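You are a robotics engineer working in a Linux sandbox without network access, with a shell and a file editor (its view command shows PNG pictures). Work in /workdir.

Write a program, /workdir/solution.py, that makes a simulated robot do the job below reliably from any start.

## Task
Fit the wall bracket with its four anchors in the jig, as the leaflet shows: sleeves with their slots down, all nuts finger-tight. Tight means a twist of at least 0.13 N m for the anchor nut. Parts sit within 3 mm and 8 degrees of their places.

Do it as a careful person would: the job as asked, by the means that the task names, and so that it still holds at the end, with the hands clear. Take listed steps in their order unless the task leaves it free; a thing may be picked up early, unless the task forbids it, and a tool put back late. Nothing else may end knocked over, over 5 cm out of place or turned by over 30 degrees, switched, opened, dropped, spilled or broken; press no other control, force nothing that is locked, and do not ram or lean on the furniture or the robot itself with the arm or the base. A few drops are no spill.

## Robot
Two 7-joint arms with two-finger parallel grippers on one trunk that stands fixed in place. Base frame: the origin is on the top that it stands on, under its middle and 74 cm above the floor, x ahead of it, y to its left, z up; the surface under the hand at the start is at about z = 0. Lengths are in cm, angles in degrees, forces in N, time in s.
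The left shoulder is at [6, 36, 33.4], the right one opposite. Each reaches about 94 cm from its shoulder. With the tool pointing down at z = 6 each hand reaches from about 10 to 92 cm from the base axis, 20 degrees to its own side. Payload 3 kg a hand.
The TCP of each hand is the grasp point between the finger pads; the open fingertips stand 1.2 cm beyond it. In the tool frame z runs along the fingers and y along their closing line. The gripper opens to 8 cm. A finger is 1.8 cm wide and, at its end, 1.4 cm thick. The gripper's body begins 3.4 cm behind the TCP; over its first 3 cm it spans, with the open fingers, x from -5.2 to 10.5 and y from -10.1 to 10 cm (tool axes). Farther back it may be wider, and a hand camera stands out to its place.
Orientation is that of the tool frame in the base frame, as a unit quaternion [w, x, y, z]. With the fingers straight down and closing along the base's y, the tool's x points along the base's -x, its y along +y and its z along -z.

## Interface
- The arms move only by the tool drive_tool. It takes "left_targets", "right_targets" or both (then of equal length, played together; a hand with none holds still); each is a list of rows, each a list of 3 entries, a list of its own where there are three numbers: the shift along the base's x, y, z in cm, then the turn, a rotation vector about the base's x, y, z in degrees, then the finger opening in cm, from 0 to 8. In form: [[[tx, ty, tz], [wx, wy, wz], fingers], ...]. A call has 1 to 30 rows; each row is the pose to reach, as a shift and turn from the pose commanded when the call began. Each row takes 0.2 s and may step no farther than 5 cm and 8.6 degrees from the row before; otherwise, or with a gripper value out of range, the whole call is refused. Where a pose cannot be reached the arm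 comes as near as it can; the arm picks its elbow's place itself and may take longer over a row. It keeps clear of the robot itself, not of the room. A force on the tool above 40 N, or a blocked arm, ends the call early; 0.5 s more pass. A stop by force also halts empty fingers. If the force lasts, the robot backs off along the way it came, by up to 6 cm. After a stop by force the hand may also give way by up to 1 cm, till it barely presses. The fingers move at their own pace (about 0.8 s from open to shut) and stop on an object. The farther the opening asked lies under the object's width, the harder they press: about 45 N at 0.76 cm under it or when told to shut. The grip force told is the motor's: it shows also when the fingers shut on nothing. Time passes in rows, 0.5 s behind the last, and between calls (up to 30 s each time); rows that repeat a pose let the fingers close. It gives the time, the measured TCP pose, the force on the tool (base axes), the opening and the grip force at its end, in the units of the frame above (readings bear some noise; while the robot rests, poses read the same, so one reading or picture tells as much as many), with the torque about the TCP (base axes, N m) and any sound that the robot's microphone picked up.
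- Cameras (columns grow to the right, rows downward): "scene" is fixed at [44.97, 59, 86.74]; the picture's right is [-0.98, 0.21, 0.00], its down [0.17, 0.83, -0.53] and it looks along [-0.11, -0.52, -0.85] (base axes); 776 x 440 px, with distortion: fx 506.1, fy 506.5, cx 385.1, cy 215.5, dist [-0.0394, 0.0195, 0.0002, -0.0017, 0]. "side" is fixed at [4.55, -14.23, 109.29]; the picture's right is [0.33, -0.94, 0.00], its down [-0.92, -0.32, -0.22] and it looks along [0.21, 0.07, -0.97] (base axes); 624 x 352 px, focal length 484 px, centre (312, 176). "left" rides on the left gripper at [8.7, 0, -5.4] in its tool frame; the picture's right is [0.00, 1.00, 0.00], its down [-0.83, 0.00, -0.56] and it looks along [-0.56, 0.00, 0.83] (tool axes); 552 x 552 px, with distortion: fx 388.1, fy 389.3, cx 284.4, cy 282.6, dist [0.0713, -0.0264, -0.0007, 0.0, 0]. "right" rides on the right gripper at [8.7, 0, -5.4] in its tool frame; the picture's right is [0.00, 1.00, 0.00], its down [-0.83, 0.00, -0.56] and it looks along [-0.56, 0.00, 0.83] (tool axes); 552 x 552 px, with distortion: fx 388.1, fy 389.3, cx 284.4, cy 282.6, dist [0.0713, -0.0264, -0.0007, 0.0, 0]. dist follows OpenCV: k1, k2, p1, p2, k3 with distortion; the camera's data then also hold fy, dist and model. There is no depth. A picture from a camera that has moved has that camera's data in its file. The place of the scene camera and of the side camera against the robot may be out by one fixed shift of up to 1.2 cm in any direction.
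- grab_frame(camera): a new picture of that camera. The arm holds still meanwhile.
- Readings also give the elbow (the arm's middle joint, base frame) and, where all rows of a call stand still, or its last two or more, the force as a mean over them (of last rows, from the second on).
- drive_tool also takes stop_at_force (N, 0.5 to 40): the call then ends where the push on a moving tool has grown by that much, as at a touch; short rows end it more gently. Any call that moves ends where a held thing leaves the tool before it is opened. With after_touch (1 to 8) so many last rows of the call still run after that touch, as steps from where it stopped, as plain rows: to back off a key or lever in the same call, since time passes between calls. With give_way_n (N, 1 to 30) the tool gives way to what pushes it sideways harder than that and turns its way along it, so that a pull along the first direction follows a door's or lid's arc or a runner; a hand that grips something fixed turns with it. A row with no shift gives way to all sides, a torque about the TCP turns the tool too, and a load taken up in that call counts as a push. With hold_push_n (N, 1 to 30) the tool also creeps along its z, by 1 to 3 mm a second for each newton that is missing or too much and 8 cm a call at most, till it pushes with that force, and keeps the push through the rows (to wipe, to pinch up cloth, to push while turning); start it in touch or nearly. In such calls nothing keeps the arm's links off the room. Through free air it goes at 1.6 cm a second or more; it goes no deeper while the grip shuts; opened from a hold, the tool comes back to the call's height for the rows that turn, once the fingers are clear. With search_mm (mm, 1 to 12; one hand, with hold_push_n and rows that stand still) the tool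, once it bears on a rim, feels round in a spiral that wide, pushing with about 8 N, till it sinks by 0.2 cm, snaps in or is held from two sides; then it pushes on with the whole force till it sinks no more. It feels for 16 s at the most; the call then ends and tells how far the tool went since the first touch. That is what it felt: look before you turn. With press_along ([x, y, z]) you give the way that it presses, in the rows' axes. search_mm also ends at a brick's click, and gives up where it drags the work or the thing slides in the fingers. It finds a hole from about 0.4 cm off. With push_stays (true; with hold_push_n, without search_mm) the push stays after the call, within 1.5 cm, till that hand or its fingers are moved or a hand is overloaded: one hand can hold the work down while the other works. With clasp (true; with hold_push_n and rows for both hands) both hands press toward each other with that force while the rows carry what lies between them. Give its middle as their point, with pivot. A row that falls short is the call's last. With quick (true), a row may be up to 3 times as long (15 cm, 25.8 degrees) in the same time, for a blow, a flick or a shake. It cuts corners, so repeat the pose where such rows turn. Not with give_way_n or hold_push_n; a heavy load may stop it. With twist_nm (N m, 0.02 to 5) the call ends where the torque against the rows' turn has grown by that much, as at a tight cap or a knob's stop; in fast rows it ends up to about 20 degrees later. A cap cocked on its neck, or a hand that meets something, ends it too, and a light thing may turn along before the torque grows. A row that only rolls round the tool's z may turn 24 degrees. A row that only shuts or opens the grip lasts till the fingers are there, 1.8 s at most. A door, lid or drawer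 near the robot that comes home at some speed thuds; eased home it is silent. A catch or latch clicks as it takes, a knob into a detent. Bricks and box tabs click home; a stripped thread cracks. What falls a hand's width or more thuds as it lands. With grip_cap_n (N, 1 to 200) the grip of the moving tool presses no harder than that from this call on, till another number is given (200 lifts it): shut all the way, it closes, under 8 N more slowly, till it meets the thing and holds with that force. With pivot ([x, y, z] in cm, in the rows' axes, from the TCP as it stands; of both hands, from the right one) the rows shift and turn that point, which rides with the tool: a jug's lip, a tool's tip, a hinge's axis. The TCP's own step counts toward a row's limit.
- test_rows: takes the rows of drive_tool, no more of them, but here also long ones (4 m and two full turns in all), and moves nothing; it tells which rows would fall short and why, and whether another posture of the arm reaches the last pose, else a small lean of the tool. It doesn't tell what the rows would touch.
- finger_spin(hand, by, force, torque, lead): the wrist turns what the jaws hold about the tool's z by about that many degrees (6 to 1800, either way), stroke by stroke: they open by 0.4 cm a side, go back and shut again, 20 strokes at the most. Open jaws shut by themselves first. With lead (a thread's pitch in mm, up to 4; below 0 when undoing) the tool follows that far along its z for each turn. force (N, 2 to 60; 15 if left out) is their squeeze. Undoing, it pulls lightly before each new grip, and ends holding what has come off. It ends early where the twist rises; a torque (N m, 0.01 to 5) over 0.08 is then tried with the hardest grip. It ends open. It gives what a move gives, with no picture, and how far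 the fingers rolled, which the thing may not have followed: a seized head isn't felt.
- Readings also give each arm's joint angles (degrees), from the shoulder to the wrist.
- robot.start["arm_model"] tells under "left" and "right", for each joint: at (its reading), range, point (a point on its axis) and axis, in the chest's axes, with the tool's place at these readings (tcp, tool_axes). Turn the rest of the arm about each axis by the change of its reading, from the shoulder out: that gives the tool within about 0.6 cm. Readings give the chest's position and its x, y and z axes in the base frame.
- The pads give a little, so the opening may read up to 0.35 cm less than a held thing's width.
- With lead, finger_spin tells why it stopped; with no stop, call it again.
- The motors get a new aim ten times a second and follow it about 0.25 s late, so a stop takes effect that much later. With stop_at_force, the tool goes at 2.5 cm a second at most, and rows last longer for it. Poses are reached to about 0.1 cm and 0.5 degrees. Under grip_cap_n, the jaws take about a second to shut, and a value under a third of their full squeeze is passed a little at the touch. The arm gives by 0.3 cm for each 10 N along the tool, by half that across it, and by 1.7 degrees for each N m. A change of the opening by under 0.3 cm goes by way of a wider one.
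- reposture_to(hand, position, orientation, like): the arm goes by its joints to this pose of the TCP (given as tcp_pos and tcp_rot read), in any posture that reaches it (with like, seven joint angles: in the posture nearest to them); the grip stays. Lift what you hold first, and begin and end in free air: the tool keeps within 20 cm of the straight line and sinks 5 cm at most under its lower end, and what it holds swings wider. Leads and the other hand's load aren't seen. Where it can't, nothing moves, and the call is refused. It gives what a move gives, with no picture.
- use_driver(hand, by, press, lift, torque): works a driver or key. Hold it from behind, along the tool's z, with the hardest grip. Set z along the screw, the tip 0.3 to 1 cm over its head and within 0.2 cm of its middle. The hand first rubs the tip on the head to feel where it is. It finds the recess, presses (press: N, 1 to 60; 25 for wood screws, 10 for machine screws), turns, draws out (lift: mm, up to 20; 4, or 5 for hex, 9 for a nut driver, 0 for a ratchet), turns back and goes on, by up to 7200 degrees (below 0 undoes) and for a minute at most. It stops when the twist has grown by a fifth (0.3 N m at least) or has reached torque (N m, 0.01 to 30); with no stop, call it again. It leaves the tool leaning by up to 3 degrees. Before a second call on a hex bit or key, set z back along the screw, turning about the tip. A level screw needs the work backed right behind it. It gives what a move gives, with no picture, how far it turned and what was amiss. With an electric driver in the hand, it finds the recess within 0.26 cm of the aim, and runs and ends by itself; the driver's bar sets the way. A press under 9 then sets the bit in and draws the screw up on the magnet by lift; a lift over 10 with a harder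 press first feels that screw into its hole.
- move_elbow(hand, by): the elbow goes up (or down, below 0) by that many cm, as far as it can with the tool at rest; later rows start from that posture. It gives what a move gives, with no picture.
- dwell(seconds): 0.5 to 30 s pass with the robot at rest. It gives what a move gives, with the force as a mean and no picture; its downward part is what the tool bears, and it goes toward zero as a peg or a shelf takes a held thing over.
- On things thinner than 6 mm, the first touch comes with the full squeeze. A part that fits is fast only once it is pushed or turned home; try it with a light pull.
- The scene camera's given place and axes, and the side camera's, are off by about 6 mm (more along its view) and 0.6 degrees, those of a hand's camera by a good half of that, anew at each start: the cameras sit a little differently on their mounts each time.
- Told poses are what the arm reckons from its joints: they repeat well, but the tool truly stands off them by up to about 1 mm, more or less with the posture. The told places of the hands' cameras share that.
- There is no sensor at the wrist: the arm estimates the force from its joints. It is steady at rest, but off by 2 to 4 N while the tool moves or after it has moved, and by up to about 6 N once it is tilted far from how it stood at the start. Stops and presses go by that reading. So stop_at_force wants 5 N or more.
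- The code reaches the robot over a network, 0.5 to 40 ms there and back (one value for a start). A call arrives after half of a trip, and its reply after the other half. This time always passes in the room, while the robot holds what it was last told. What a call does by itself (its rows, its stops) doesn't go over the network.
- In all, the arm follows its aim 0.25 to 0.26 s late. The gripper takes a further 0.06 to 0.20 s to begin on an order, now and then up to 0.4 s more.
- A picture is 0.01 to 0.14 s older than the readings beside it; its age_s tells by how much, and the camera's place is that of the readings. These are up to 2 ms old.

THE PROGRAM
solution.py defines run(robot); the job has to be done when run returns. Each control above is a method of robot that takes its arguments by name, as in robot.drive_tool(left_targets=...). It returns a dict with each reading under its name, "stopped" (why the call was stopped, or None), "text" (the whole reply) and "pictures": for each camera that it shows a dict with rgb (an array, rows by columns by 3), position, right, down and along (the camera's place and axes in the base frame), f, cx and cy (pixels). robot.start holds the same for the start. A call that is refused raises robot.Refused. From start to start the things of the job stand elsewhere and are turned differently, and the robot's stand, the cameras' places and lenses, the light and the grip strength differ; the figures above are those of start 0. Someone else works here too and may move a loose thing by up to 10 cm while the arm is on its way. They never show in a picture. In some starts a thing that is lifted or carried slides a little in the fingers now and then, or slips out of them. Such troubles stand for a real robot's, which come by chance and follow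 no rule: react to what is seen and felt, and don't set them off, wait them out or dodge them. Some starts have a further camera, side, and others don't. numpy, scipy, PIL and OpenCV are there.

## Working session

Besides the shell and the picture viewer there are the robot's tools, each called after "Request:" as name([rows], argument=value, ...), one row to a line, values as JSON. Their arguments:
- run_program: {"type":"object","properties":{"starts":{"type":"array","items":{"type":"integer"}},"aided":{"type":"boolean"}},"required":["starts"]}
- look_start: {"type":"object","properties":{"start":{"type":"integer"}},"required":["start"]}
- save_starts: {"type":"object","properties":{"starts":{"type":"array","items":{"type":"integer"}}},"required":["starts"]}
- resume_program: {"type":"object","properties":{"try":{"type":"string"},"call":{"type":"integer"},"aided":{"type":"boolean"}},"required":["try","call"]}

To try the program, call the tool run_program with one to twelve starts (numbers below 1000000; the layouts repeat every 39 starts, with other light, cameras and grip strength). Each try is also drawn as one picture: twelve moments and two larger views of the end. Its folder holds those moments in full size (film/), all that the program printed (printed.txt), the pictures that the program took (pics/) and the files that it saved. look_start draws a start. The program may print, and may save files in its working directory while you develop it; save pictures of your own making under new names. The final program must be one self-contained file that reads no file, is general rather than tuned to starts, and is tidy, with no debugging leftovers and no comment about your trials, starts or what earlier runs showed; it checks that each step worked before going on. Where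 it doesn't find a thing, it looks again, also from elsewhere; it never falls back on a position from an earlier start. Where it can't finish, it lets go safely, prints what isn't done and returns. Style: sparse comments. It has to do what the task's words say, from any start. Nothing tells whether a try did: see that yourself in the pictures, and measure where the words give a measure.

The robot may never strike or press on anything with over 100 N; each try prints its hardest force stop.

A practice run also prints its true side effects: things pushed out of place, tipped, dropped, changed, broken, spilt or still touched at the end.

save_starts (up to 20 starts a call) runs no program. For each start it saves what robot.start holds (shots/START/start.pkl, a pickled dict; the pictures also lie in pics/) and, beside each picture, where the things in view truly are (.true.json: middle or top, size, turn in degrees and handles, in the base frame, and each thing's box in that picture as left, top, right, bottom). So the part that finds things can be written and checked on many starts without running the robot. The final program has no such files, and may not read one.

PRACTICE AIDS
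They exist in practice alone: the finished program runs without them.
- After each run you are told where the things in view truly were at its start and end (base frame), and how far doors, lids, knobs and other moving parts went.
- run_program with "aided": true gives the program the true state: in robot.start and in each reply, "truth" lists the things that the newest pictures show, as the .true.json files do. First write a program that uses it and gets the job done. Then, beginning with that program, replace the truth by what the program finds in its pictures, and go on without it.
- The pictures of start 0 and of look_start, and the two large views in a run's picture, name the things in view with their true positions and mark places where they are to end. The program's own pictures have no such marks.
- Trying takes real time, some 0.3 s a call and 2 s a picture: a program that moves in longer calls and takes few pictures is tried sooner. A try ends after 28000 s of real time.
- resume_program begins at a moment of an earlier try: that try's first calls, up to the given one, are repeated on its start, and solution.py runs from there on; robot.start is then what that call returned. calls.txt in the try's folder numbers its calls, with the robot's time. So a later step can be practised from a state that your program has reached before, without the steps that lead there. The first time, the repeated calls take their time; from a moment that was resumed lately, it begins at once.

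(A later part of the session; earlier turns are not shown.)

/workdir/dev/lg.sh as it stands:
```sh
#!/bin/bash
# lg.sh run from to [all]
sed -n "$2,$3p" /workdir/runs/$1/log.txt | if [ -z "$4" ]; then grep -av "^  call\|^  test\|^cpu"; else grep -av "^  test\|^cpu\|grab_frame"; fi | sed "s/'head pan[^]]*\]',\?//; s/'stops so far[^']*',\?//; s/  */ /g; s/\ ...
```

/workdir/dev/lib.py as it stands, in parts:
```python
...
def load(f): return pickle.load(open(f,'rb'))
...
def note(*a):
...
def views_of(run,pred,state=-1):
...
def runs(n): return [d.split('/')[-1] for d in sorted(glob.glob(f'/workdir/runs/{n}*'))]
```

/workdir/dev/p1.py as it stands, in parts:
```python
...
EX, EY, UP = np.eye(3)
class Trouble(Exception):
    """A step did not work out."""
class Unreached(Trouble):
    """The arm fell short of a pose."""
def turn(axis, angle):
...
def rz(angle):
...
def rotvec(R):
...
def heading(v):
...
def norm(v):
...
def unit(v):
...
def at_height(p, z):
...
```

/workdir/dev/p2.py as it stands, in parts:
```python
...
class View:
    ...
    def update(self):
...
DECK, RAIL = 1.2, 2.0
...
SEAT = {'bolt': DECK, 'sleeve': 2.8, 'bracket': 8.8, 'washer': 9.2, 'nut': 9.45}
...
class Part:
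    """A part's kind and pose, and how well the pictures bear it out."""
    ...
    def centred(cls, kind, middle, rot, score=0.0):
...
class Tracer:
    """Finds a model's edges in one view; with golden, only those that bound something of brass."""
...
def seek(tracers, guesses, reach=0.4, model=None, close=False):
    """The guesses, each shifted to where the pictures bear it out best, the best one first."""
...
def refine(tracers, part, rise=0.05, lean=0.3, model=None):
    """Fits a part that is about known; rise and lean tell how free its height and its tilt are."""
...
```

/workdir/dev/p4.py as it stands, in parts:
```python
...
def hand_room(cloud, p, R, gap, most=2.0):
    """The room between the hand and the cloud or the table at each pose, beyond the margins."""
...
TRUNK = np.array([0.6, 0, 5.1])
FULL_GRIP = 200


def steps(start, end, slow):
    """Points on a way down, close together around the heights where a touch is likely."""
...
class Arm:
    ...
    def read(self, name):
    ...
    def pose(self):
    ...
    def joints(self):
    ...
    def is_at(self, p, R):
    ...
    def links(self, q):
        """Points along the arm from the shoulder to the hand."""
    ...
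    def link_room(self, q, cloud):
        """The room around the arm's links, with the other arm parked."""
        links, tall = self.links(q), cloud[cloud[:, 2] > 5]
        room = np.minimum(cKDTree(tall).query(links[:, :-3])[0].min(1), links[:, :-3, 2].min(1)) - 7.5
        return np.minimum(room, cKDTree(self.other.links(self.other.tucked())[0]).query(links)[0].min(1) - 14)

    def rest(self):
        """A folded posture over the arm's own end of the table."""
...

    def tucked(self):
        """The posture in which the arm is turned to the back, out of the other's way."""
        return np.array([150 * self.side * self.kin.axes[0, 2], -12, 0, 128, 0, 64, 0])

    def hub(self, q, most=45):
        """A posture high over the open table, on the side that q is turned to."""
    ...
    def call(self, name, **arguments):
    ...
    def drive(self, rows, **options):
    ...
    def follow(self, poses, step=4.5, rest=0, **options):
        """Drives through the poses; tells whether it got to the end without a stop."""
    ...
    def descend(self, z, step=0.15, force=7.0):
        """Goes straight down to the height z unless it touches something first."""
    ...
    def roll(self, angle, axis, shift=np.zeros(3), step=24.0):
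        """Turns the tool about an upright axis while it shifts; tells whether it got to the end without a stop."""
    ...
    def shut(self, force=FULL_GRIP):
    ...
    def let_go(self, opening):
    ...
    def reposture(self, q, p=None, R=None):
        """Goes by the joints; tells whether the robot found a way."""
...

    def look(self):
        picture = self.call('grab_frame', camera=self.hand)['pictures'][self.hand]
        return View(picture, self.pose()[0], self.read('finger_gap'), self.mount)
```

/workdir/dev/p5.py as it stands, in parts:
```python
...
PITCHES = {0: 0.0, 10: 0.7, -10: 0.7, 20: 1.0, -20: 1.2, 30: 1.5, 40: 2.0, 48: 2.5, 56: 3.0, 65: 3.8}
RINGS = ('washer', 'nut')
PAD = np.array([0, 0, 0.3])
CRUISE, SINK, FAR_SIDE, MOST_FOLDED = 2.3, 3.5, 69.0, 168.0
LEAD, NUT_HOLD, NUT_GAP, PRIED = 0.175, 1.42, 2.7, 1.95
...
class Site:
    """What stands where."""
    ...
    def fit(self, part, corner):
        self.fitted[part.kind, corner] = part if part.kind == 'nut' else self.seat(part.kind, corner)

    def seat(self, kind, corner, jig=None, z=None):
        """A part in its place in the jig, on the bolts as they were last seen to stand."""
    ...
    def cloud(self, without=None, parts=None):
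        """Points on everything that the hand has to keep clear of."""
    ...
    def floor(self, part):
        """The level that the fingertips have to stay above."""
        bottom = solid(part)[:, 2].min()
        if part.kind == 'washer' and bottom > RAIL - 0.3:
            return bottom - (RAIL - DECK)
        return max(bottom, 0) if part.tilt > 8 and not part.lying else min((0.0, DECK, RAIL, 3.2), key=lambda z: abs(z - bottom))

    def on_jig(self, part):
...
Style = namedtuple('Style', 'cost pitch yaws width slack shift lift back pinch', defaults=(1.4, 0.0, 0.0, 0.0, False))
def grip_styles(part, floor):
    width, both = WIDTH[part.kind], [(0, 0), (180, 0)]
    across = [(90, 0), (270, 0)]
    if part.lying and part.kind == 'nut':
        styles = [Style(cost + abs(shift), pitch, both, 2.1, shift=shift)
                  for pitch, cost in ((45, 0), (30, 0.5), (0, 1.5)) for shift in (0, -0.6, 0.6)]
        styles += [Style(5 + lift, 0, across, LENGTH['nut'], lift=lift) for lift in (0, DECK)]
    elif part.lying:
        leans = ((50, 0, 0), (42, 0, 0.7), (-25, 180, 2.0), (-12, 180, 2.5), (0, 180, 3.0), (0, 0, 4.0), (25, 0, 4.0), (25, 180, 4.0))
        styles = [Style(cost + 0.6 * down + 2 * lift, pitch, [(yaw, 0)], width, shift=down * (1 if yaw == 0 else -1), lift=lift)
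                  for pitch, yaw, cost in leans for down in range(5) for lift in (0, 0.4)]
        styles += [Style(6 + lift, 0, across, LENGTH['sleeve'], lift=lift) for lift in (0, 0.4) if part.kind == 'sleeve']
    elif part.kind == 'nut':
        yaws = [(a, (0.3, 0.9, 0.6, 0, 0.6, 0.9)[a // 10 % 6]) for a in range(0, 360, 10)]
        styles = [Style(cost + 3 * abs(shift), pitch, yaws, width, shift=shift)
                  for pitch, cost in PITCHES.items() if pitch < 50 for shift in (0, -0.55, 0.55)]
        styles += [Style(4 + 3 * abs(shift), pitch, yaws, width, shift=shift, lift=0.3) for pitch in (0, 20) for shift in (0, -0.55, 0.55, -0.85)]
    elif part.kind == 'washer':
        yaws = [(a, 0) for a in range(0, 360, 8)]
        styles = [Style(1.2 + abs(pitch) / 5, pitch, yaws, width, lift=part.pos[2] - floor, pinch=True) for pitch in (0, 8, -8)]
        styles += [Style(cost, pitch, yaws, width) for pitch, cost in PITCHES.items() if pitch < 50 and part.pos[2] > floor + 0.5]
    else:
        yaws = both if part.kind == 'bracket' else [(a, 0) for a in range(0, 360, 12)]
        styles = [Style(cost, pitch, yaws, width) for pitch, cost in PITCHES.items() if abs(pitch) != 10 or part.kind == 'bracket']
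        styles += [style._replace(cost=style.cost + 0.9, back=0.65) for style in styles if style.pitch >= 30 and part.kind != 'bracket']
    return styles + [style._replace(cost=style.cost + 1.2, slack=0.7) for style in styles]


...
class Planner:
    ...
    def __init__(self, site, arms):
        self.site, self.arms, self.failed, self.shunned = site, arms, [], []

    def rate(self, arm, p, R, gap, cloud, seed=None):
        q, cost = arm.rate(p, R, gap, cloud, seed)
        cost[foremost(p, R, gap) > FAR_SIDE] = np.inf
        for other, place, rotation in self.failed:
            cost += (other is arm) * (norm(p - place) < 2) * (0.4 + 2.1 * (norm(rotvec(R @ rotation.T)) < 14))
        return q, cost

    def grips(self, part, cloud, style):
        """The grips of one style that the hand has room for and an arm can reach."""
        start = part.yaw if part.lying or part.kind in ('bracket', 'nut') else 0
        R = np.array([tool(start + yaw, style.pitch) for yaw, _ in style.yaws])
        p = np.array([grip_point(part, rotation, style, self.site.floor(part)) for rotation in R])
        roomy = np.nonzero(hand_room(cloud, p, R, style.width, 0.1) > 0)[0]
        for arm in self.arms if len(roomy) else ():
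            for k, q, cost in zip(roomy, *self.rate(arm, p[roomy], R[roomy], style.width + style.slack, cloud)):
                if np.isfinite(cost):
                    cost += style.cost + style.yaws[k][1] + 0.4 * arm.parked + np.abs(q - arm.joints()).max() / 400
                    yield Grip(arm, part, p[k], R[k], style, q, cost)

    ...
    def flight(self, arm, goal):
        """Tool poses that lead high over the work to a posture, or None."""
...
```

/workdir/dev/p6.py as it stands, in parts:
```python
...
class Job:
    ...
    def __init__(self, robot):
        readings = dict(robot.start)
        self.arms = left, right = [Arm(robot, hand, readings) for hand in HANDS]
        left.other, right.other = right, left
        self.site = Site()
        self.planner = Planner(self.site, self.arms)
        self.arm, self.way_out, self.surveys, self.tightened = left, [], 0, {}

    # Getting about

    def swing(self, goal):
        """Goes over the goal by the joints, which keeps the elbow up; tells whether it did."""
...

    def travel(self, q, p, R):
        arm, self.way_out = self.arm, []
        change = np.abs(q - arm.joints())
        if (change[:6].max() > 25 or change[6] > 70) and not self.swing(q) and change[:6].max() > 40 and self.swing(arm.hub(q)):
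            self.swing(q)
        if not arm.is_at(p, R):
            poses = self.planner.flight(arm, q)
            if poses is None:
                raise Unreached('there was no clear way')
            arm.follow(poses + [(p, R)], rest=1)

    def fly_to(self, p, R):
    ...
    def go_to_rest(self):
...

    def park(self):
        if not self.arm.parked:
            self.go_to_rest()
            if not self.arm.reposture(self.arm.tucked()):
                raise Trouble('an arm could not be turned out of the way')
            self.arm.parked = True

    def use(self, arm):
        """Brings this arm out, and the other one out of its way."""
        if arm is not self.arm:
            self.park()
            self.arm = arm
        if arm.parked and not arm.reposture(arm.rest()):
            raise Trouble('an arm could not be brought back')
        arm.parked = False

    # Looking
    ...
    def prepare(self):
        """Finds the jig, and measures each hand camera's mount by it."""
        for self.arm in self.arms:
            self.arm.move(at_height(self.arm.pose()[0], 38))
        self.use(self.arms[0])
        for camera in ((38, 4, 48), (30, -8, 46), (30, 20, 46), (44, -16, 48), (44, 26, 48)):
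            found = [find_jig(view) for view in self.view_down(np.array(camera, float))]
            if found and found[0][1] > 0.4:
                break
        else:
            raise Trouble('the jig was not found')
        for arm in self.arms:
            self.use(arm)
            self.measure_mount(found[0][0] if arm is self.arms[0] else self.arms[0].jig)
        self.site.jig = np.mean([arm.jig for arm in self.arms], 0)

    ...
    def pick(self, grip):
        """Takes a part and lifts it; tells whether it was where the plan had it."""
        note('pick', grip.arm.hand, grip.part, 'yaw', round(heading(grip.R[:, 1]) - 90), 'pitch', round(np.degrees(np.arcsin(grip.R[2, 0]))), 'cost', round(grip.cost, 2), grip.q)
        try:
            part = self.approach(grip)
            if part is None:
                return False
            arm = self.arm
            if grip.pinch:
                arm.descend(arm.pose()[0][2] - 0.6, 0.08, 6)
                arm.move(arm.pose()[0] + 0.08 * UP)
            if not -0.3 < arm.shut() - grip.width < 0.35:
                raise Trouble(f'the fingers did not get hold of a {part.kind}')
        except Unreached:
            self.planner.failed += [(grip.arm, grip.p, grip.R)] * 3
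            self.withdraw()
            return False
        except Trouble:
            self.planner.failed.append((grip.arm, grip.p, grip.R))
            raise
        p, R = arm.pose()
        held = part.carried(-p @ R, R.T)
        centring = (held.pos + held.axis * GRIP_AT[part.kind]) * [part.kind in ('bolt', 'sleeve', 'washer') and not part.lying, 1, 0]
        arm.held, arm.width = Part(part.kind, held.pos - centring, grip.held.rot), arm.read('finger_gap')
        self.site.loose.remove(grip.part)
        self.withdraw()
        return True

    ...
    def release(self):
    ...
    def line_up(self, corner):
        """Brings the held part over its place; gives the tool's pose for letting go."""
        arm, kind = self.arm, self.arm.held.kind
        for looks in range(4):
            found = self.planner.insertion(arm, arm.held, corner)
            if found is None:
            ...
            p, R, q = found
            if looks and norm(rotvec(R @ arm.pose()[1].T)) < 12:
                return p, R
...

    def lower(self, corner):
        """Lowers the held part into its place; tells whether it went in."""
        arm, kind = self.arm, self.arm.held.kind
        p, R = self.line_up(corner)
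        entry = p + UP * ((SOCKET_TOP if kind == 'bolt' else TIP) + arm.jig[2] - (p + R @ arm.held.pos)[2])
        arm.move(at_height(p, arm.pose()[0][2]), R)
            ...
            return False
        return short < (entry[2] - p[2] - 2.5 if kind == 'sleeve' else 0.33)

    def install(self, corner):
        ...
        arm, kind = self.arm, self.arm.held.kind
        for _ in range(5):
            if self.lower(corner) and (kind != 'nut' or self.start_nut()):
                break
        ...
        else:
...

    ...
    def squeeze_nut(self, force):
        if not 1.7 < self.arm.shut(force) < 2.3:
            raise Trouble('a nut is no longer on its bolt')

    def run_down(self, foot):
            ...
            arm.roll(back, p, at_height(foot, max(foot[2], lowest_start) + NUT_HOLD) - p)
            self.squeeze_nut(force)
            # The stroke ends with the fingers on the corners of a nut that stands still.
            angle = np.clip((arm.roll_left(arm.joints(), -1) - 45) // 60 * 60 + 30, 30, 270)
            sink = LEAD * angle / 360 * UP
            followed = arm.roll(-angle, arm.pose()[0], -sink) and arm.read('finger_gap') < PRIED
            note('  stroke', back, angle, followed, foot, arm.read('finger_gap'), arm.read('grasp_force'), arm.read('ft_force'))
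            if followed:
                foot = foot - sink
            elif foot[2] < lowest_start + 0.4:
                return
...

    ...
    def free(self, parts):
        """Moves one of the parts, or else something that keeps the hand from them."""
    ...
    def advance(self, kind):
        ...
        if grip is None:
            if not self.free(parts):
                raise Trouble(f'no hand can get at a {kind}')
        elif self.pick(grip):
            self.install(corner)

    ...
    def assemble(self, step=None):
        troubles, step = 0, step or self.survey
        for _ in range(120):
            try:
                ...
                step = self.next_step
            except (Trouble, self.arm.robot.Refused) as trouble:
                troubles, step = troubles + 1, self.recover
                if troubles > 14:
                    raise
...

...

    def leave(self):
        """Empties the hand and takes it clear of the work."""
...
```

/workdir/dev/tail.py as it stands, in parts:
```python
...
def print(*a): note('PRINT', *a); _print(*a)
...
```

View /workdir/runs/018_start219/film.png

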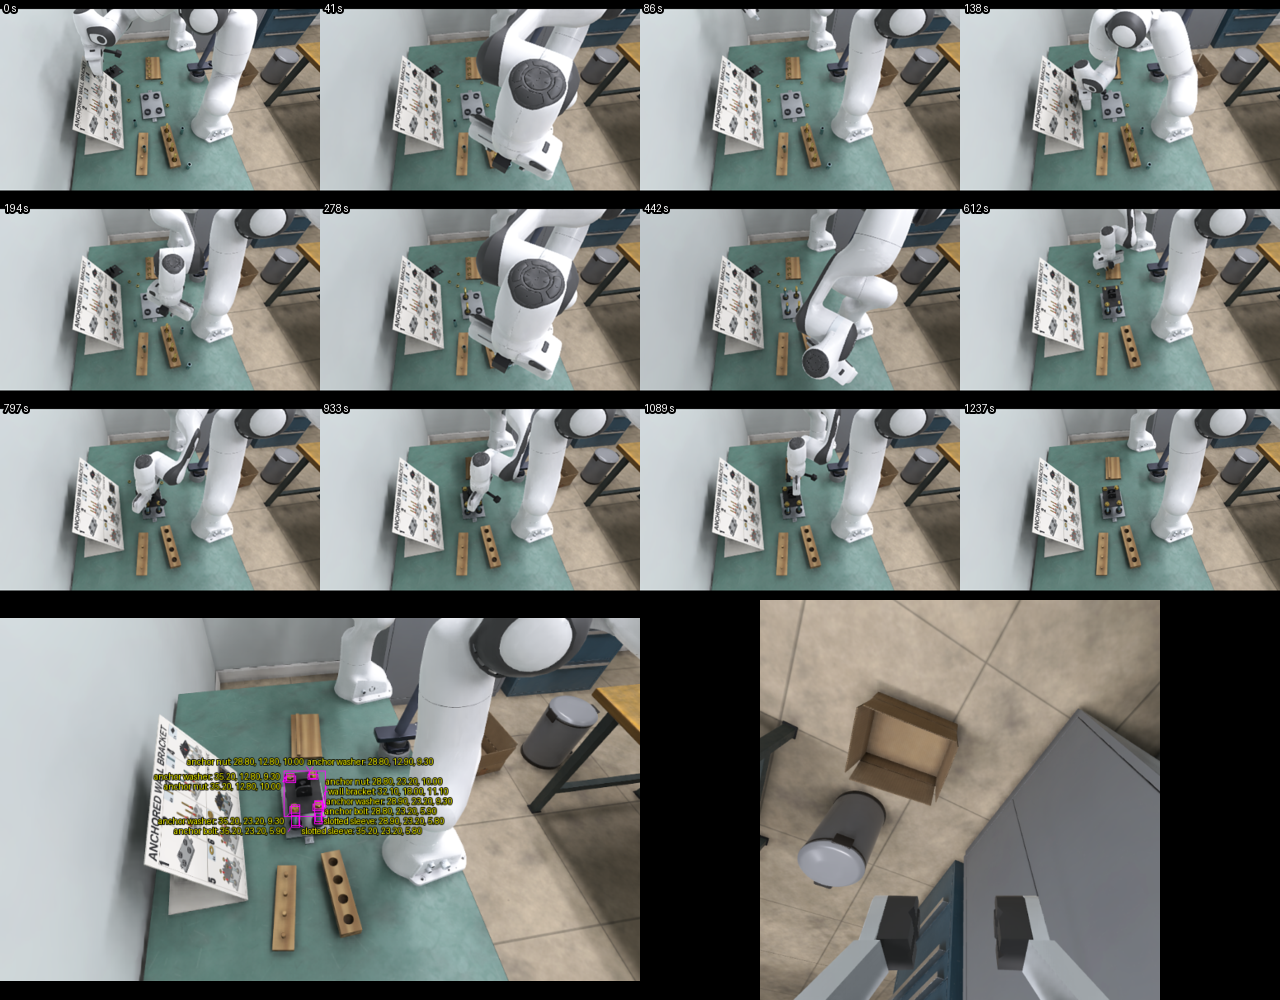

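```bash
cd /workdir/dev && W=260 ./lg.sh 018_start218 1030 1075 all | cut -c1-260; grep -a "^  test" ../runs/018_start218/log.txt | tail -3 | cut -c1-600; grep -a "^pick" ../runs/018_start218/log.txt | tail -22 | cut -c1-130 | uniq -c | tail -12
```

```text
 tip 1 [-0.15 0.06 9.4 ] 0.44
 tip 2 [-0.06 0.09 9.4 ] 0.48
 seated? nut 2 [-0.15 0. -0.07] 0.52 0.2 -27.7
CHECKPOINT 36 advance nut651 clock 1010.1
pick left <nut [8.47 -8.79 0.36] y34 t0 s0.81> yaw -246 pitch 0 cost 3.23 [86.86 -0.84 -0.01 146.91 0. 33.93 -158.91]
right dr 1011.3 [28.88 13.35 20.44] 2.65 0.1 [-0.4, -1.7, 0.3] [113.7 13.7 -48.9 127.3 13.4 44. 63.9] #652 
right rp 1016.6 [28.46 -62.81 41.96] 2.65 0.0 [0.6, -0.7, -1.3] [-48.6 -38.3 -1.1 141.4 -0.8 76.8 0.8] #653 
right rp 1020.0 [-36.04 -60.2 35.86] 2.65 0.1 [-0.4, -1.6, 0.0] [-145.2 -11.9 -4.6 127.9 -1. 63.9 0.7] #654 
left rp 1023.4 [28.55 62.82 41.99] 2.63 0.0 [-2.0, 0.1, -0.3] [-49. -38.1 -0.7 141.2 -0.5 77.1 0.6] #655 
 REFUSED rp it found no way there; nothing moved
left rp 1027.9 [30.75 11.24 41.99] 2.63 0.0 [1.5, -1.2, 0.8] [45.7 -38.1 -0.5 141.1 -0.5 77.1 -158.4] #657 
 REFUSED rp it found no way there; nothing moved
left dr 1030.9 [9.36 -8.6 17.97] 3.22 0.0 [1.5, 0.1, -0.2] [66.3 -2.4 19.5 147.1 1.7 35. -160.5] #659 ["left hand out of reach, approached as far as the arm can: row 12 (row 12: the arm would meet the robot's body; short by 1.2 cm and 1.0 degrees)"]
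left dr 1031.8 [9.36 -8.63 17.95] 3.22 0.0 [1.1, -0.1, -1.2] [66.3 -2.3 19.5 147. 1.6 34.9 -160.5] #660 
CHECKPOINT 37 advance nut660 clock 1031.8
pick left <nut [8.47 -8.79 0.36] y34 t0 s0.81> yaw -266 pitch 0 cost 3.63 [86.86 -0.84 -0.01 146.9 0. 33.93 -178.91]
left dr 1035.2 [8.72 -8.81 17.28] 3.22 0.1 [0.1, -1.0, -1.4] [160.5 -3.7 -74.7 146.9 -6. 34.2 -171.2] #661 ["left hand out of reach, approached as far as the arm can: row 3 (row 3: the arm would meet the robot's body; short by 0.2 cm and 4.0 degrees)"]
left dr 1036.1 [8.71 -8.81 17.27] 3.22 0.0 [-0.3, -0.9, -0.8] [160.5 -3.7 -74.7 146.9 -6. 34.1 -171.1] #663 
CHECKPOINT 38 advance nut663 clock 1036.1
pick left <nut [8.47 -8.79 0.36] y34 t0 s0.81> yaw -246 pitch 0 cost 11.14 [86.86 -0.84 -0.01 146.91 0. 33.93 -158.91]
left dr 1037.3 [8.68 -8.77 20.44] 3.22 0.1 [0.1, 0.3, -2.0] [150. -11.9 -64.6 145.6 -16.4 40.5 -163.4] #664 
 REFUSED rp it found no way there; nothing moved
left rp 1041.0 [30.84 11.25 42. ] 3.22 0.0 [-0.4, -0.5, -0.7] [45.8 -37.9 -0.7 141. -0.4 77.2 -158.5] #666 
 REFUSED rp it found no way there; nothing moved
left dr 1044.0 [9.47 -8.64 18. ] 3.22 0.1 [1.4, -1.1, -0.9] [66.3 -2.3 19.5 147. 0.9 35.1 -159.6] #668 ["left hand out of reach, approached as far as the arm can: row 12 (row 12: the arm would meet the robot's body; short by 1.3 cm and 1.0 degrees)"]
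left dr 1044.9 [9.5 -8.64 18.02] 3.22 0.1 [0.7, -0.7, -0.6] [66.3 -2.3 19.5 147. 1. 35. -159.7] #669 
CHECKPOINT 39 advance nut669 clock 1044.9
pick left <nut [8.47 -8.79 0.36] y34 t0 s0.81> yaw -266 pitch 0 cost 12.33 [86.86 -0.84 -0.01 146.9 0. 33.93 -178.91]
left dr 1048.8 [8.62 -8.78 17.38] 3.22 0.0 [1.7, -0.5, -0.6] [160.4 -4.3 -74.5 147. -7.2 34.2 -170. ] #670 ["left hand out of reach, approached as far as the arm can: row 4 (row 4: the arm would meet the robot's body; short by 0.3 cm and 4.0 degrees)"]
left dr 1049.7 [8.63 -8.78 17.38] 3.22 0.0 [1.5, -0.5, -0.6] [160.3 -4.3 -74.5 147. -7.2 34.2 -170. ] #672 
CHECKPOINT 40 advance nut672 clock 1049.7
pick left <nut [8.47 -8.79 0.36] y34 t0 s0.81> yaw -246 pitch 0 cost 19.84 [86.86 -0.84 -0.01 146.91 0. 33.93 -158.91]
left dr 1051.0 [8.61 -8.72 20.33] 3.22 0.0 [-0.5, -0.6, -1.2] [150.2 -11.8 -64.7 145.8 -16.5 40.2 -163.1] #673 
 REFUSED rp it found no way there; nothing moved
left rp 1054.6 [30.81 11.28 42.09] 3.22 0.1 [0.4, -1.0, -1.3] [46. -38.2 -0.8 141.1 -0.5 77. -158.5] #675 
 REFUSED rp it found no way there; nothing moved
left dr 1057.6 [9.29 -8.64 17.79] 3.22 0.0 [1.2, -0.7, 0.0] [66.5 -2. 19.4 146.9 1.1 35. -159.4] #677 ["left hand out of reach, approached as far as the arm can: row 12 (row 12: the arm would meet the robot's body; short by 1.2 cm and 1.0 degrees)"]
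left dr 1058.5 [9.29 -8.65 17.82] 3.22 0.0 [0.4, -1.0, -0.5] [66.5 -2. 19.4 146.9 1.1 35. -159.4] #678 
  test left hand would fall short: row 1, 2, 3 (row 1: the arm would meet the robot's body; short by 3.4 cm and 3.0 degrees; another posture of the arm reaches the last pose)
  test left hand would fall short: row 1, 2, 3 (row 1: the arm would meet the robot's body; short by 3.3 cm and 3.0 degrees; another posture of the arm reaches the last pose)
  test left hand would fall short: row 1, 2, 3 (row 1: the arm would meet the robot's body; short by 3.4 cm and 3.0 degrees; another posture of the arm reaches the last pose)
      1 pick left <nut [ 8.47 -8.79  0.36] y34 t0 s0.81> yaw -266 pitch 0 cost 377.73 [  86.86   -0.84   -0.01  146.9     0.     33.93 -17
      1 pick left <nut [ 8.47 -8.79  0.36] y34 t0 s0.81> yaw -246 pitch 0 cost 385.25 [  86.86   -0.84   -0.01  146.91    0.     33.93 -15
      1 pick left <nut [ 8.47 -8.79  0.36] y34 t0 s0.81> yaw -266 pitch 0 cost 386.43 [  86.86   -0.84   -0.01  146.9     0.     33.93 -17
      1 pick left <nut [ 8.47 -8.79  0.36] y34 t0 s0.81> yaw -246 pitch 0 cost 393.94 [  86.86   -0.84   -0.01  146.91    0.     33.93 -15
      1 pick left <nut [ 8.47 -8.79  0.36] y34 t0 s0.81> yaw -266 pitch 0 cost 395.13 [  86.86   -0.84   -0.01  146.9     0.     33.93 -17
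      1 pick left <nut [ 8.47 -8.79  0.36] y34 t0 s0.81> yaw -246 pitch 0 cost 402.65 [  86.86   -0.84   -0.01  146.91    0.     33.93 -15
      1 pick left <nut [ 8.47 -8.79  0.36] y34 t0 s0.81> yaw -266 pitch 0 cost 403.83 [  86.86   -0.84   -0.01  146.9     0.     33.93 -17
      1 pick left <nut [ 8.47 -8.79  0.36] y34 t0 s0.81> yaw -246 pitch 0 cost 411.35 [  86.86   -0.84   -0.01  146.91    0.     33.93 -15
      1 pick left <nut [ 8.47 -8.79  0.36] y34 t0 s0.81> yaw -266 pitch 0 cost 412.53 [  86.86   -0.84   -0.01  146.9     0.     33.93 -17
      1 pick left <nut [ 8.47 -8.79  0.36] y34 t0 s0.81> yaw -246 pitch 0 cost 420.05 [  86.86   -0.84   -0.01  146.91    0.     33.93 -15
      1 pick left <nut [ 8.47 -8.79  0.36] y34 t0 s0.81> yaw -266 pitch 0 cost 421.23 [  86.86   -0.84   -0.01  146.9     0.     33.93 -17
      1 pick left <nut [ 8.47 -8.79  0.36] y34 t0 s0.81> yaw -246 pitch 0 cost 428.75 [  86.86   -0.84   -0.01  146.91    0.     33.93 -15
```

```bash
cd /workdir/dev && W=300 ./lg.sh 018_start220 198 228 all | cut -c1-300; grep -a "^  test" ../runs/018_start220/log.txt | tail -3 | cut -c1-600
```

```text
right dr 245.2 [29.2 40.09 23. ] 2.5 0.2 [0.0, -0.4, 1.0] [57.4 67.6 46.6 36.2 -42.1 86.2 47.7] #150 ['right hand out of reach, approached as far as the arm can: row 18 (row 18: the arm would meet the other arm; short by 1.9 cm and 1.0 degrees)']
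right dr 246.2 [29.22 40.08 23.02] 2.5 0.1 [-0.5, -0.9, 1.1] [57.3 67.5 46.6 36.3 -42.1 86.2 47.7] #151 
CHECKPOINT 6 advance bolt151 clock 246.2
pick right <bolt [28.68 45.77 5.82] y0 t0 s0.50> yaw 72 pitch -20 cost 1.81 [74.8 55.43 -0.3 56.38 -0.9 48.22 3.16]
 REFUSED rp it found no way there; nothing moved
right rp 250.7 [30.74 -11.21 42.01] 2.5 0.1 [0.0, 0.4, 0.1] [43.8 -38.3 0.9 141.4 0.8 76.8 2.3] #153 
 REFUSED rp it found no way there; nothing moved
right dr 256.2 [28.64 45.63 21.47] 2.5 0.1 [0.1, -0.8, 0.3] [57.7 60. 32.3 54.8 -35.3 52.8 16.2] #155 
 TRUTH bolt [28.6, 45.7, 5.9] y-90 t0
 seen <bolt [28.68 45.68 5.82] y-0 t0 s0.57> [0.01 -0.09 -0. ]
right dr 257.6 [28.69 45.65 13. ] 2.5 0.0 [0.1, 0.4, 1.8] [56.7 67.7 33.6 54.7 -40.7 46.5 17.9] #158 
 TRUTH bolt [28.6, 45.7, 5.9] y-90 t0
 seen <bolt [28.68 45.69 5.81] y0 t0 s0.57> [0. -0.08 -0.01]
right dr 258.5 [28.67 45.57 12.23] 2.5 0.1 [-0.3, -0.6, 1.3] [56.7 68.1 33.3 54.9 -40.8 45.9 18.1] #160 
right dr 260.9 [28.58 45.66 9.74] 2.5 0.1 [-0.1, -1.0, 0.1] [57.8 70.8 32.2 53.1 -41. 44.5 18.6] #161 
right dr 261.8 [28.58 45.66 9.74] 1.1 38.1 [-0.5, -1.3, 0.5] [57.8 70.8 32.1 53.1 -41. 44.5 18.6] #162 
right dr 263.6 [28.65 45.51 21.46] 1.1 38.2 [0.0, -0.1, -1.7] [56.2 60.3 34.6 55.5 -37.2 52.7 16.9] #163 
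right dr 264.4 [28.73 45.57 23.18] 1.1 38.1 [0.4, -1.1, -0.4] [56.4 59.5 34.9 54.4 -36.5 54.6 16.3] #164 ['right hand out of reach, approached as far as the arm can: row 1 (row 1: the arm would meet the other arm; short by 1.8 cm and 0.0 degrees)']
PRINT Trying again: a pose was out of reach
right dr 265.3 [28.73 45.59 23.27] 1.1 38.1 [0.0, -0.7, -0.8] [56.4 59.4 34.9 54.4 -36.5 54.6 16.2] #165 
 TRUTH bolt [28.7, 45.7, 19.4] y-91 t0
 in fingers bolt [-0.06 -0.03 0.02 0.03 -0.64 -29.41] 0.54 grid [0. -0.06 0. 0. -1.5 -30. ] 0.49
set aside bolt [26.11 -5.18 8.61] pitch -19
right dr 269.2 [28.73 45.59 23.27] 1.1 38.0 [-0.3, -1.1, -1.0] [56.4 59.4 34.9 54.4 -36.5 54.6 16.2] #167 ['right hand out of reach, approached as far as the arm can: row 1 (row 1: the arm would meet the other arm; short by 1.8 cm and 0.0 degrees)']
PRINT Trying again: a pose was out of reach
right dr 270.1 [28.73 45.59 23.26] 1.1 37.5 [-0.4, -1.3, -1.1] [56.4 59.4 34.9 54.4 -36.5 54.6 16.2] #168 
  test every row is in reach
  test every row is in reach
  test every row is in reach
```

```bash
cd /workdir/dev && mkdir -p bak && cp p?.py bak/ && python3 - <<'E'
import re
def sub(f,a,b,n=1):
    s=open(f).read(); assert s.count(a)>=1,(f,a); assert n==0 or s.count(a)==n,(f,a,s.count(a)); open(f,'w').write(s.replace(a,b))
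# ---- p4
sub('p4.py',"FULL_GRIP = 200\n","FULL_GRIP = 200\n# Leaning back with the forearm up, an arm is out of the other's way. The robot keeps the other's links this far from it.\nPARKED, LINK_GUARDS = np.array([0.0, -45, 0, 60, 0, 100, 0]), np.r_[[20.5] * 13, 17, 14, 14]\n")
sub('p4.py','''        return np.minimum(room, cKDTree(self.other.links(self.other.tucked())[0]).query(links)[0].min(1) - 14)
''','''        other = np.vstack([self.other.kin.points[1], self.other.links(PARKED)[0]])
        return np.minimum(room, (cKDTree(other).query(links)[0] - LINK_GUARDS).min(1))
''')
sub('p4.py','''    def tucked(self):
        """The posture in which the arm is turned to the back, out of the other's way."""
        return np.array([150 * self.side * self.kin.axes[0, 2], -12, 0, 128, 0, 64, 0])

''','')
sub('p4.py','''    def look(self):''','''    def raise_elbow(self):
        try:
            self.call('move_elbow', hand=self.hand, by=15.0)
        except self.robot.Refused:
            pass

    def look(self):''')
# ---- p5
sub('p5.py','''        self.fitted[part.kind, corner] = part if part.kind == 'nut' else self.seat(part.kind, corner)
''','''        seat = self.seat(part.kind, corner)
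        nut = Part('nut', at_height(part.pos, max(part.pos[2], seat.pos[2])), rz(part.yaw))
        self.fitted[part.kind, corner] = nut if part.kind == 'nut' else seat
''')
sub('p5.py','''        if part.kind == 'washer' and bottom > RAIL - 0.3:
            return bottom - (RAIL - DECK)
        return max(bottom, 0) if part.tilt > 8 and not part.lying else min((0.0, DECK, RAIL, 3.2), key=lambda z: abs(z - bottom))
''','''        if part.kind == 'washer' and RAIL - 0.3 < bottom < RAIL + 0.5:
            return bottom - (RAIL - DECK)
        if part.tilt > 8 and not part.lying:
            return max(bottom, 0)
        return min((0.0, DECK, RAIL, 3.2, SEAT['washer']), key=lambda z: abs(z - bottom))
''')
sub('p5.py','''    if part.lying and part.kind == 'nut':
''','''    if part.kind == 'washer' and part.tilt > 20:
        styles = [Style(1 + cost, pitch, both, width, lift=lift) for pitch, cost in PITCHES.items() for lift in (0, 0.3)]
    elif part.lying and part.kind == 'nut':
''')
sub('p5.py',"        start = part.yaw if part.lying or part.kind in ('bracket', 'nut') else 0\n","        start = part.yaw if part.kind in ('bracket', 'nut') else heading(part.axis) * (part.tilt > 20)\n")
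sub('p5.py',"        self.site, self.arms, self.failed, self.shunned = site, arms, [], []\n","        self.site, self.arms = site, arms\n        self.failed, self.barred, self.shunned = [], [], []\n")
sub('p5.py','''        for other, place, rotation in self.failed:
            cost += (other is arm) * (norm(p - place) < 2) * (0.4 + 2.1 * (norm(rotvec(R @ rotation.T)) < 14))
''','''        for grips, near, alike in ((self.failed, 0.4, 2.5), (self.barred, 1.2, np.inf)):
            for grip in (grip for grip in grips if grip.arm is arm):
                cost += np.where(norm(p - grip.p) < 2, np.where(norm(rotvec(R @ grip.R.T)) < 14, alike, near), 0)
''')
sub('p5.py','''        for arm in self.arms:
            q, cost = self.rate(arm, p, R, NUT_GAP, self.site.cloud())
''','''        cloud = self.site.cloud(parts=self.site.loose + [part for part in self.site.fitted.values() if part.kind != 'washer'])
        for arm in self.arms:
            q, cost = self.rate(arm, p, R, NUT_GAP, cloud)
''')
# ---- p6
sub('p6.py','''    def travel(self, q, p, R):
        arm, self.way_out = self.arm, []
        change = np.abs(q - arm.joints())
        if (change[:6].max() > 25 or change[6] > 70) and not self.swing(q) and change[:6].max() > 40 and self.swing(arm.hub(q)):
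            self.swing(q)
        if not arm.is_at(p, R):
            poses = self.planner.flight(arm, q)
            if poses is None:
                raise Unreached('there was no clear way')
            arm.follow(poses + [(p, R)], rest=1)
''','''    def swing_near(self, q):
        return self.swing(q) or self.swing(q + (self.arm.hub(q) - q) / 4)

    def cross(self, q, p, R):
        arm = self.arm
        change = np.abs(q - arm.joints())
        if (change[:6].max() > 25 or change[6] > 70) and not self.swing_near(q) and change[:6].max() > 40 and self.swing(arm.hub(q)):
            self.swing_near(q)
        if not arm.is_at(p, R):
            poses = self.planner.flight(arm, q)
            if poses is None:
                raise Unreached('there was no clear way')
            arm.follow(poses + [(p, R)], rest=1)

    def draw_back(self):
        """Takes the hand a little toward the middle of its own reach, and raises the elbow."""
        arm = self.arm
        p, R = arm.pose()
        shift = 6 * unit(at_height(arm.base + 35 * EX - p, 0))
        if hand_room(self.site.cloud(), (p + shift)[None], R[None], arm.opening)[0] > 0:
            arm.drive([(shift * k / 2, np.zeros(3)) for k in (1, 2)])
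        arm.raise_elbow()

    def travel(self, q, p, R):
        """Goes high over the work to the pose p, R, which has the posture q."""
        self.way_out = []
        try:
            self.cross(q, p, R)
        except Unreached:
            self.draw_back()
            self.cross(q, p, R)
''')
sub('p6.py','''    def park(self):
        if not self.arm.parked:
            self.go_to_rest()
            if not self.arm.reposture(self.arm.tucked()):
                raise Trouble('an arm could not be turned out of the way')
            self.arm.parked = True
''','''    def fold_to(self, q):
        arm = self.arm
        if not (arm.reposture(q) or arm.reposture((arm.rest() + PARKED) / 2) and arm.reposture(q)):
            raise Trouble('an arm found no way to or from its parking place')

    def park(self):
        if not self.arm.parked:
            self.go_to_rest()
            self.fold_to(PARKED)
            self.arm.parked = True
''')
sub('p6.py','''        if arm.parked and not arm.reposture(arm.rest()):
            raise Trouble('an arm could not be brought back')
        arm.parked = False
''','''        if arm.parked:
            self.fold_to(arm.rest())
            arm.parked = False
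''')
sub('p6.py',"            self.planner.failed += [(grip.arm, grip.p, grip.R)] * 3\n","            self.planner.barred.append(grip)\n")
sub('p6.py',"            self.planner.failed.append((grip.arm, grip.p, grip.R))\n","            self.planner.failed.append(grip)\n")
sub('p6.py',"            if looks and norm(rotvec(R @ arm.pose()[1].T)) < 12:","            if looks and norm(rotvec(R @ arm.pose()[1].T)) < 25:")
sub('p6.py','''    def lower(self, corner):
        """Lowers the held part into its place; tells whether it went in."""
        arm, kind = self.arm, self.arm.held.kind
        p, R = self.line_up(corner)
''','''    def lower(self, corner, aside):
        """Lowers the held part into its place, with the aim shifted aside; tells whether it went in."""
        arm, kind = self.arm, self.arm.held.kind
        p, R = self.line_up(corner)
        p = p + rz(heading(R[:, 1]) - 90) @ at_height(aside, 0)
''')
sub('p6.py',"        return short < (entry[2] - p[2] - 2.5 if kind == 'sleeve' else 0.33)","        return short < {'sleeve': entry[2] - p[2] - 2.5, 'washer': 0.15}.get(kind, 0.33)")
sub('p6.py','''        for _ in range(5):
            if self.lower(corner) and''','''        for aside in AIMS:
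            if self.lower(corner, aside) and''')
sub('p5.py',"PAD = np.array","AIMS = ((0, 0), (0, 0), (0.13, 0), (-0.13, 0), (0, 0.12), (0, -0.12))\nPAD = np.array")
sub('p6.py','''        if not 1.7 < self.arm.shut(force) < 2.3:
            raise Trouble('a nut is no longer on its bolt')
''','''        gap = self.arm.shut(force)
        if not 1.7 < gap < 2.3:
            raise Trouble('a nut is no longer on its bolt')
        return gap
''')
sub('p6.py','''            self.squeeze_nut(force)
            # The stroke''','''            gap = self.squeeze_nut(force)
            if gap > PRIED:
                arm.let_go(NUT_GAP)
                arm.roll(-30, arm.pose()[0])
                gap = self.squeeze_nut(force)
            # The stroke''')
sub('p6.py',"-sink) and arm.read('finger_gap') < PRIED\n","-sink) and arm.read('finger_gap') < max(PRIED, gap + 0.05)\n")
sub('p6.py','''            if followed:
                foot = foot - sink
''','''            if followed and foot[2] > lowest_start - 0.45:
                foot = foot - sink
''')
sub('p6.py','''        self.squeeze_nut(force)
        for k in range(8):
            arm.roll(-12, arm.pose()[0], step=4)
            note('  tight', corner, force, k, arm.read('finger_gap'), arm.read('grasp_force'), arm.read('wrist_torque'))
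            if arm.read('finger_gap') > PRIED:
''','''        gaps = [self.squeeze_nut(force)]
        for k in range(8):
            arm.roll(-12, arm.pose()[0], step=4)
            gaps.append(arm.read('finger_gap'))
            note('  tight', corner, force, k, arm.read('finger_gap'), arm.read('grasp_force'), arm.read('wrist_torque'))
            if gaps[-1] > max(PRIED, min(gaps) + 0.06):
''')
sub('p6.py','''            if not self.free(parts):
                raise''','''            if not self.free(parts):
                planner.barred.clear()
                raise''')
sub('p6.py','''            except (Trouble, self.arm.robot.Refused) as trouble:
                troubles, step = troubles + 1, self.recover
                if troubles > 14:''','''            except self.setbacks as trouble:
                troubles, step = troubles + 1, self.recover
                if troubles > 20:''')
sub('p6.py',"        for _ in range(120):","        for _ in range(140):")
sub('p6.py',"self.tightened = left, [], 0, {}\n","self.tightened = left, [], 0, {}\n        self.setbacks = (Trouble, robot.Refused, ValueError, cv2.error)\n")
s=open('p6.py').read(); i=s.index('    def leave(self):')
s=s[:i]+'''    def put_down(self):
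        """Lowers whatever is still held straight down until it rests, and lets go."""
        if self.arm.held is not None:
            self.arm.descend(0.0, 0.4, 6)
            self.release()

    def leave(self):
        """Empties the hand and takes it clear of the work."""
        for step in (self.empty_hand, self.put_down, self.park):
            try:
                step()
            except self.setbacks as trouble:
                print('While clearing the hands:', trouble)
'''
open('p6.py','w').write(s)
E
grep -ah "seated? washer" ../runs/018*/log.txt | sed 's/  */ /g' | awk '{print}' | cut -c9-60 | sort -t']' -k2 | head -70 | column -c 200; grep -ah "lowered washer" ../runs/018*/log.txt | awk '{print $5}' | sort -n | tr '\n' ' '
```

```text
-0.1 -0.07 -0.04 -0.04 -0.03 -0.03 -0.02 -0.02 -0.01 -0.01 -0.01 -0.01 -0.01 -0.0 -0.0 -0.0 0.0 0.0 0.01 0.02 0.02 0.02 0.02 0.03 0.03 0.03 0.03 0.03 0.04 0.04 0.04 0.04 0.05 0.05 0.05 0.05 0.06 0.06 0.07 0.07 0.1 0.1 0.24 0.39 0.4 0.42 0.46 0.48 0.49 0.49 0.49 0.49 0.49 0.5 0.5 0.51 0.51 0.51 0.51 0.51 0.53 bash: column: command not found
```

```bash
cd /workdir/dev && cat > t.py <<'E'
from lib import *
import lib
def perched(tracers, seat):
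    guesses = [Part.centred('washer', seat.pos + rz(a) @ [0.35, 0, 1.05], rz(a) @ turn(EY, tilt)) for a in range(0, 360, 30) for tilt in (22, 45)]
    return refine(tracers, seek(tracers, guesses, 0.4)[0], 0.2, 8)
for run in runs('018'):
    r=load(f'/workdir/runs/{run}/record.pkl')
    for n,(tag,st) in enumerate(r['states']):
        if tag[0]!='washer': continue
        nxt=r['states'][n+1][1]['calls']
        _,V=views_of(run,lambda p:st['calls']<p['call']<=nxt and 'confirm' in p['by'],n)
        if not V: continue
        V[0][1].mount.offset[1]+=.06
        for p,v in V: v.update()
        site=Site(); site.jig=st['jig']; site.lean=st['lean']; seat=site.seat('washer',tag[1],st['arms'][st['arm']]['jig'])
        T=[Tracer(v) for p,v in V[:1]]; t=time.time()
        a=refine(T,seek(T,[seat],.25)[0],.1,.5); b=perched(T,seat)
        tr=[x for x in V[0][0]['truth'] if 'washer' in x['name'] and norm(np.array(x['centre'][:2])-seat.pos[:2])<2]
        print(run[9:],tag[1],len(V),a.middle-seat.middle,'%.2f'%a.score,'| perched',b.middle-seat.middle,'t%.0f %.2f'%(b.tilt,b.score),[(x['centre'][2],x['tilt']) for x in tr],'%.1f'%(time.time()-t))
E
python3 t.py
```

```text
218 0 1 [-0.02  0.21 -0.05] 0.63 | perched [ 0.02 -0.02  0.73] t27 0.51 [(9.3, 0)] 0.1
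218 1 1 [-0.2   0.18 -0.11] 0.75 | perched [ 0.02 -0.06  0.89] t28 0.58 [(9.3, 0)] 0.1
218 2 3 [-0.33  0.19 -0.03] 0.56 | perched [0.01 0.01 0.87] t48 0.75 [(10.3, 46)] 0.1
218 3 1 [ 0.01 -0.19 -0.04] 0.59 | perched [-0.02  0.11  0.87] t29 0.47 [(9.3, 0)] 0.1
219 0 1 [ 0.06  0.24 -0.02] 0.62 | perched [ 0.   -0.09  0.93] t28 0.47 [(9.3, 0)] 0.1
219 1 1 [ 0.02  0.17 -0.02] 0.65 | perched [-0.02 -0.16  0.93] t27 0.49 [(9.3, 0)] 0.1
219 2 1 [-0.17  0.06 -0.09] 0.71 | perched [ 0.23 -0.06  1.05] t30 0.54 [(9.3, 0)] 0.1
219 3 1 [-0.06 -0.2  -0.05] 0.61 | perched [-0.05  0.07  0.8 ] t24 0.48 [(9.3, 0)] 0.1
221 0 1 [-0.01  0.24 -0.05] 0.57 | perched [-0.   -0.22  0.92] t24 0.47 [(9.3, 0)] 0.1
221 1 1 [ 0.05  0.19 -0.02] 0.57 | perched [ 0.02 -0.26  0.93] t27 0.48 [(9.3, 0)] 0.1
221 2 1 [-0.12  0.09 -0.08] 0.67 | perched [ 0.06 -0.09  0.74] t25 0.54 [(9.3, 0)] 0.1
221 3 1 [-0.15 -0.04 -0.07] 0.72 | perched [0.13 0.08 0.88] t28 0.53 [(9.3, 0)] 0.1
222 0 1 [ 0.2   0.08 -0.04] 0.64 | perched [-0.77 -0.46  1.03] t41 0.45 [(9.3, 0)] 0.1
222 1 1 [-0.07  0.21 -0.03] 0.64 | perched [ 0.09 -0.02  0.87] t28 0.53 [(9.3, 0)] 0.1
222 2 1 [-0.18  0.09 -0.07] 0.70 | perched [ 0.04 -0.03  0.77] t28 0.58 [(9.3, 0)] 0.1
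222 3 1 [-0.01  0.08 -0.04] 0.60 | perched [ 0.14 -0.25  0.99] t27 0.51 [(9.3, 0)] 0.1
223 0 1 [-0.11 -0.16 -0.06] 0.69 | perched [0.06 0.14 0.92] t27 0.54 [(9.3, 0)] 0.1
223 1 1 [ 0.03  0.04 -0.02] 0.64 | perched [-0.03 -0.3   0.97] t26 0.50 [(9.3, 0)] 0.1
223 2 1 [ 0.02  0.11 -0.07] 0.67 | perched [ 0.11 -0.22  0.94] t27 0.57 [(9.3, 0)] 0.1
224 0 1 [ 0.05  0.16 -0.01] 0.61 | perched [-0.01 -0.09  0.74] t23 0.52 [(9.3, 0)] 0.1
224 1 1 [-0.04  0.16 -0.04] 0.66 | perched [ 0.04 -0.14  0.89] t29 0.52 [(9.3, 0)] 0.1
224 2 1 [-0.21  0.14 -0.09] 0.73 | perched [0.2  0.03 1.05] t28 0.59 [(9.3, 0)] 0.1
224 3 1 [ 0.19  0.09 -0.04] 0.63 | perched [-0.11 -0.02  0.91] t30 0.45 [(9.3, 0)] 0.1
225 0 1 [-0.08 -0.25 -0.05] 0.58 | perched [0.   0.36 0.93] t24 0.41 [(9.3, 0)] 0.1
225 1 1 [-0.19  0.16 -0.1 ] 0.72 | perched [ 0.01 -0.02  0.81] t28 0.59 [(9.3, 0)] 0.1
225 2 1 [ 0.12  0.11 -0.07] 0.65 | perched [-0.    0.02  0.77] t23 0.55 [(9.3, 0)] 0.1
225 3 1 [ 0.04 -0.03 -0.07] 0.68 | perched [-0.06  0.1   0.96] t22 0.57 [(9.3, 0)] 0.1
226 0 1 [-0.03  0.18 -0.02] 0.61 | perched [-0.01 -0.21  1.03] t30 0.52 [(9.3, 0)] 0.1
226 1 1 [ 0.   -0.28 -0.07] 0.57 | perched [0.1  0.37 0.93] t24 0.48 [(9.3, 0)] 0.1
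226 2 1 [-0.02 -0.23 -0.08] 0.61 | perched [0.03 0.18 0.86] t29 0.47 [(9.3, 0)] 0.1
226 3 1 [ 0.12  0.04 -0.06] 0.56 | perched [-0.2  -0.13  0.9 ] t27 0.43 [(9.3, 180)] 0.1
251 0 1 [ 0.01  0.04 -0.05] 0.65 | perched [ 0.02 -0.27  0.96] t26 0.50 [(9.3, 0)] 0.1
251 1 1 [-0.05  0.19 -0.08] 0.71 | perched [ 0.06 -0.05  0.85] t29 0.52 [(9.3, 0)] 0.1
251 2 1 [-0.12  0.14 -0.1 ] 0.72 | perched [ 0.09 -0.05  0.85] t29 0.58 [(9.3, 0)] 0.1
251 3 1 [-0.02 -0.25 -0.08] 0.52 | perched [-0.06  0.11  0.82] t27 0.45 [(9.3, 0)] 0.1
252 0 1 [-0.07  0.23 -0.04] 0.63 | perched [-0.01 -0.    0.76] t30 0.47 [(9.3, 0)] 0.1
252 1 1 [-0.05  0.19 -0.06] 0.61 | perched [ 0.07 -0.1   0.88] t28 0.51 [(9.3, 0)] 0.1
252 2 1 [-0.16  0.05 -0.09] 0.59 | perched [ 0.15 -0.16  0.88] t28 0.48 [(9.3, 0)] 0.1
252 3 1 [-0.22 -0.09 -0.08] 0.73 | perched [0.11 0.01 0.94] t28 0.63 [(9.3, 0)] 0.1
256 0 1 [ 0.   -0.15 -0.06] 0.66 | perched [0.13 0.17 0.96] t28 0.47 [(9.3, 0)] 0.1
256 1 1 [-0.01 -0.12 -0.05] 0.65 | perched [0.13 0.3  0.94] t30 0.48 [(9.3, 0)] 0.1
256 2 1 [-0.25  0.14 -0.14] 0.77 | perched [0.21 0.08 0.93] t22 0.59 [(9.3, 0)] 0.1
256 3 1 [ 0.04 -0.17 -0.07] 0.57 | perched [-0.02  0.12  0.83] t24 0.47 [(9.3, 0)] 0.1
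```

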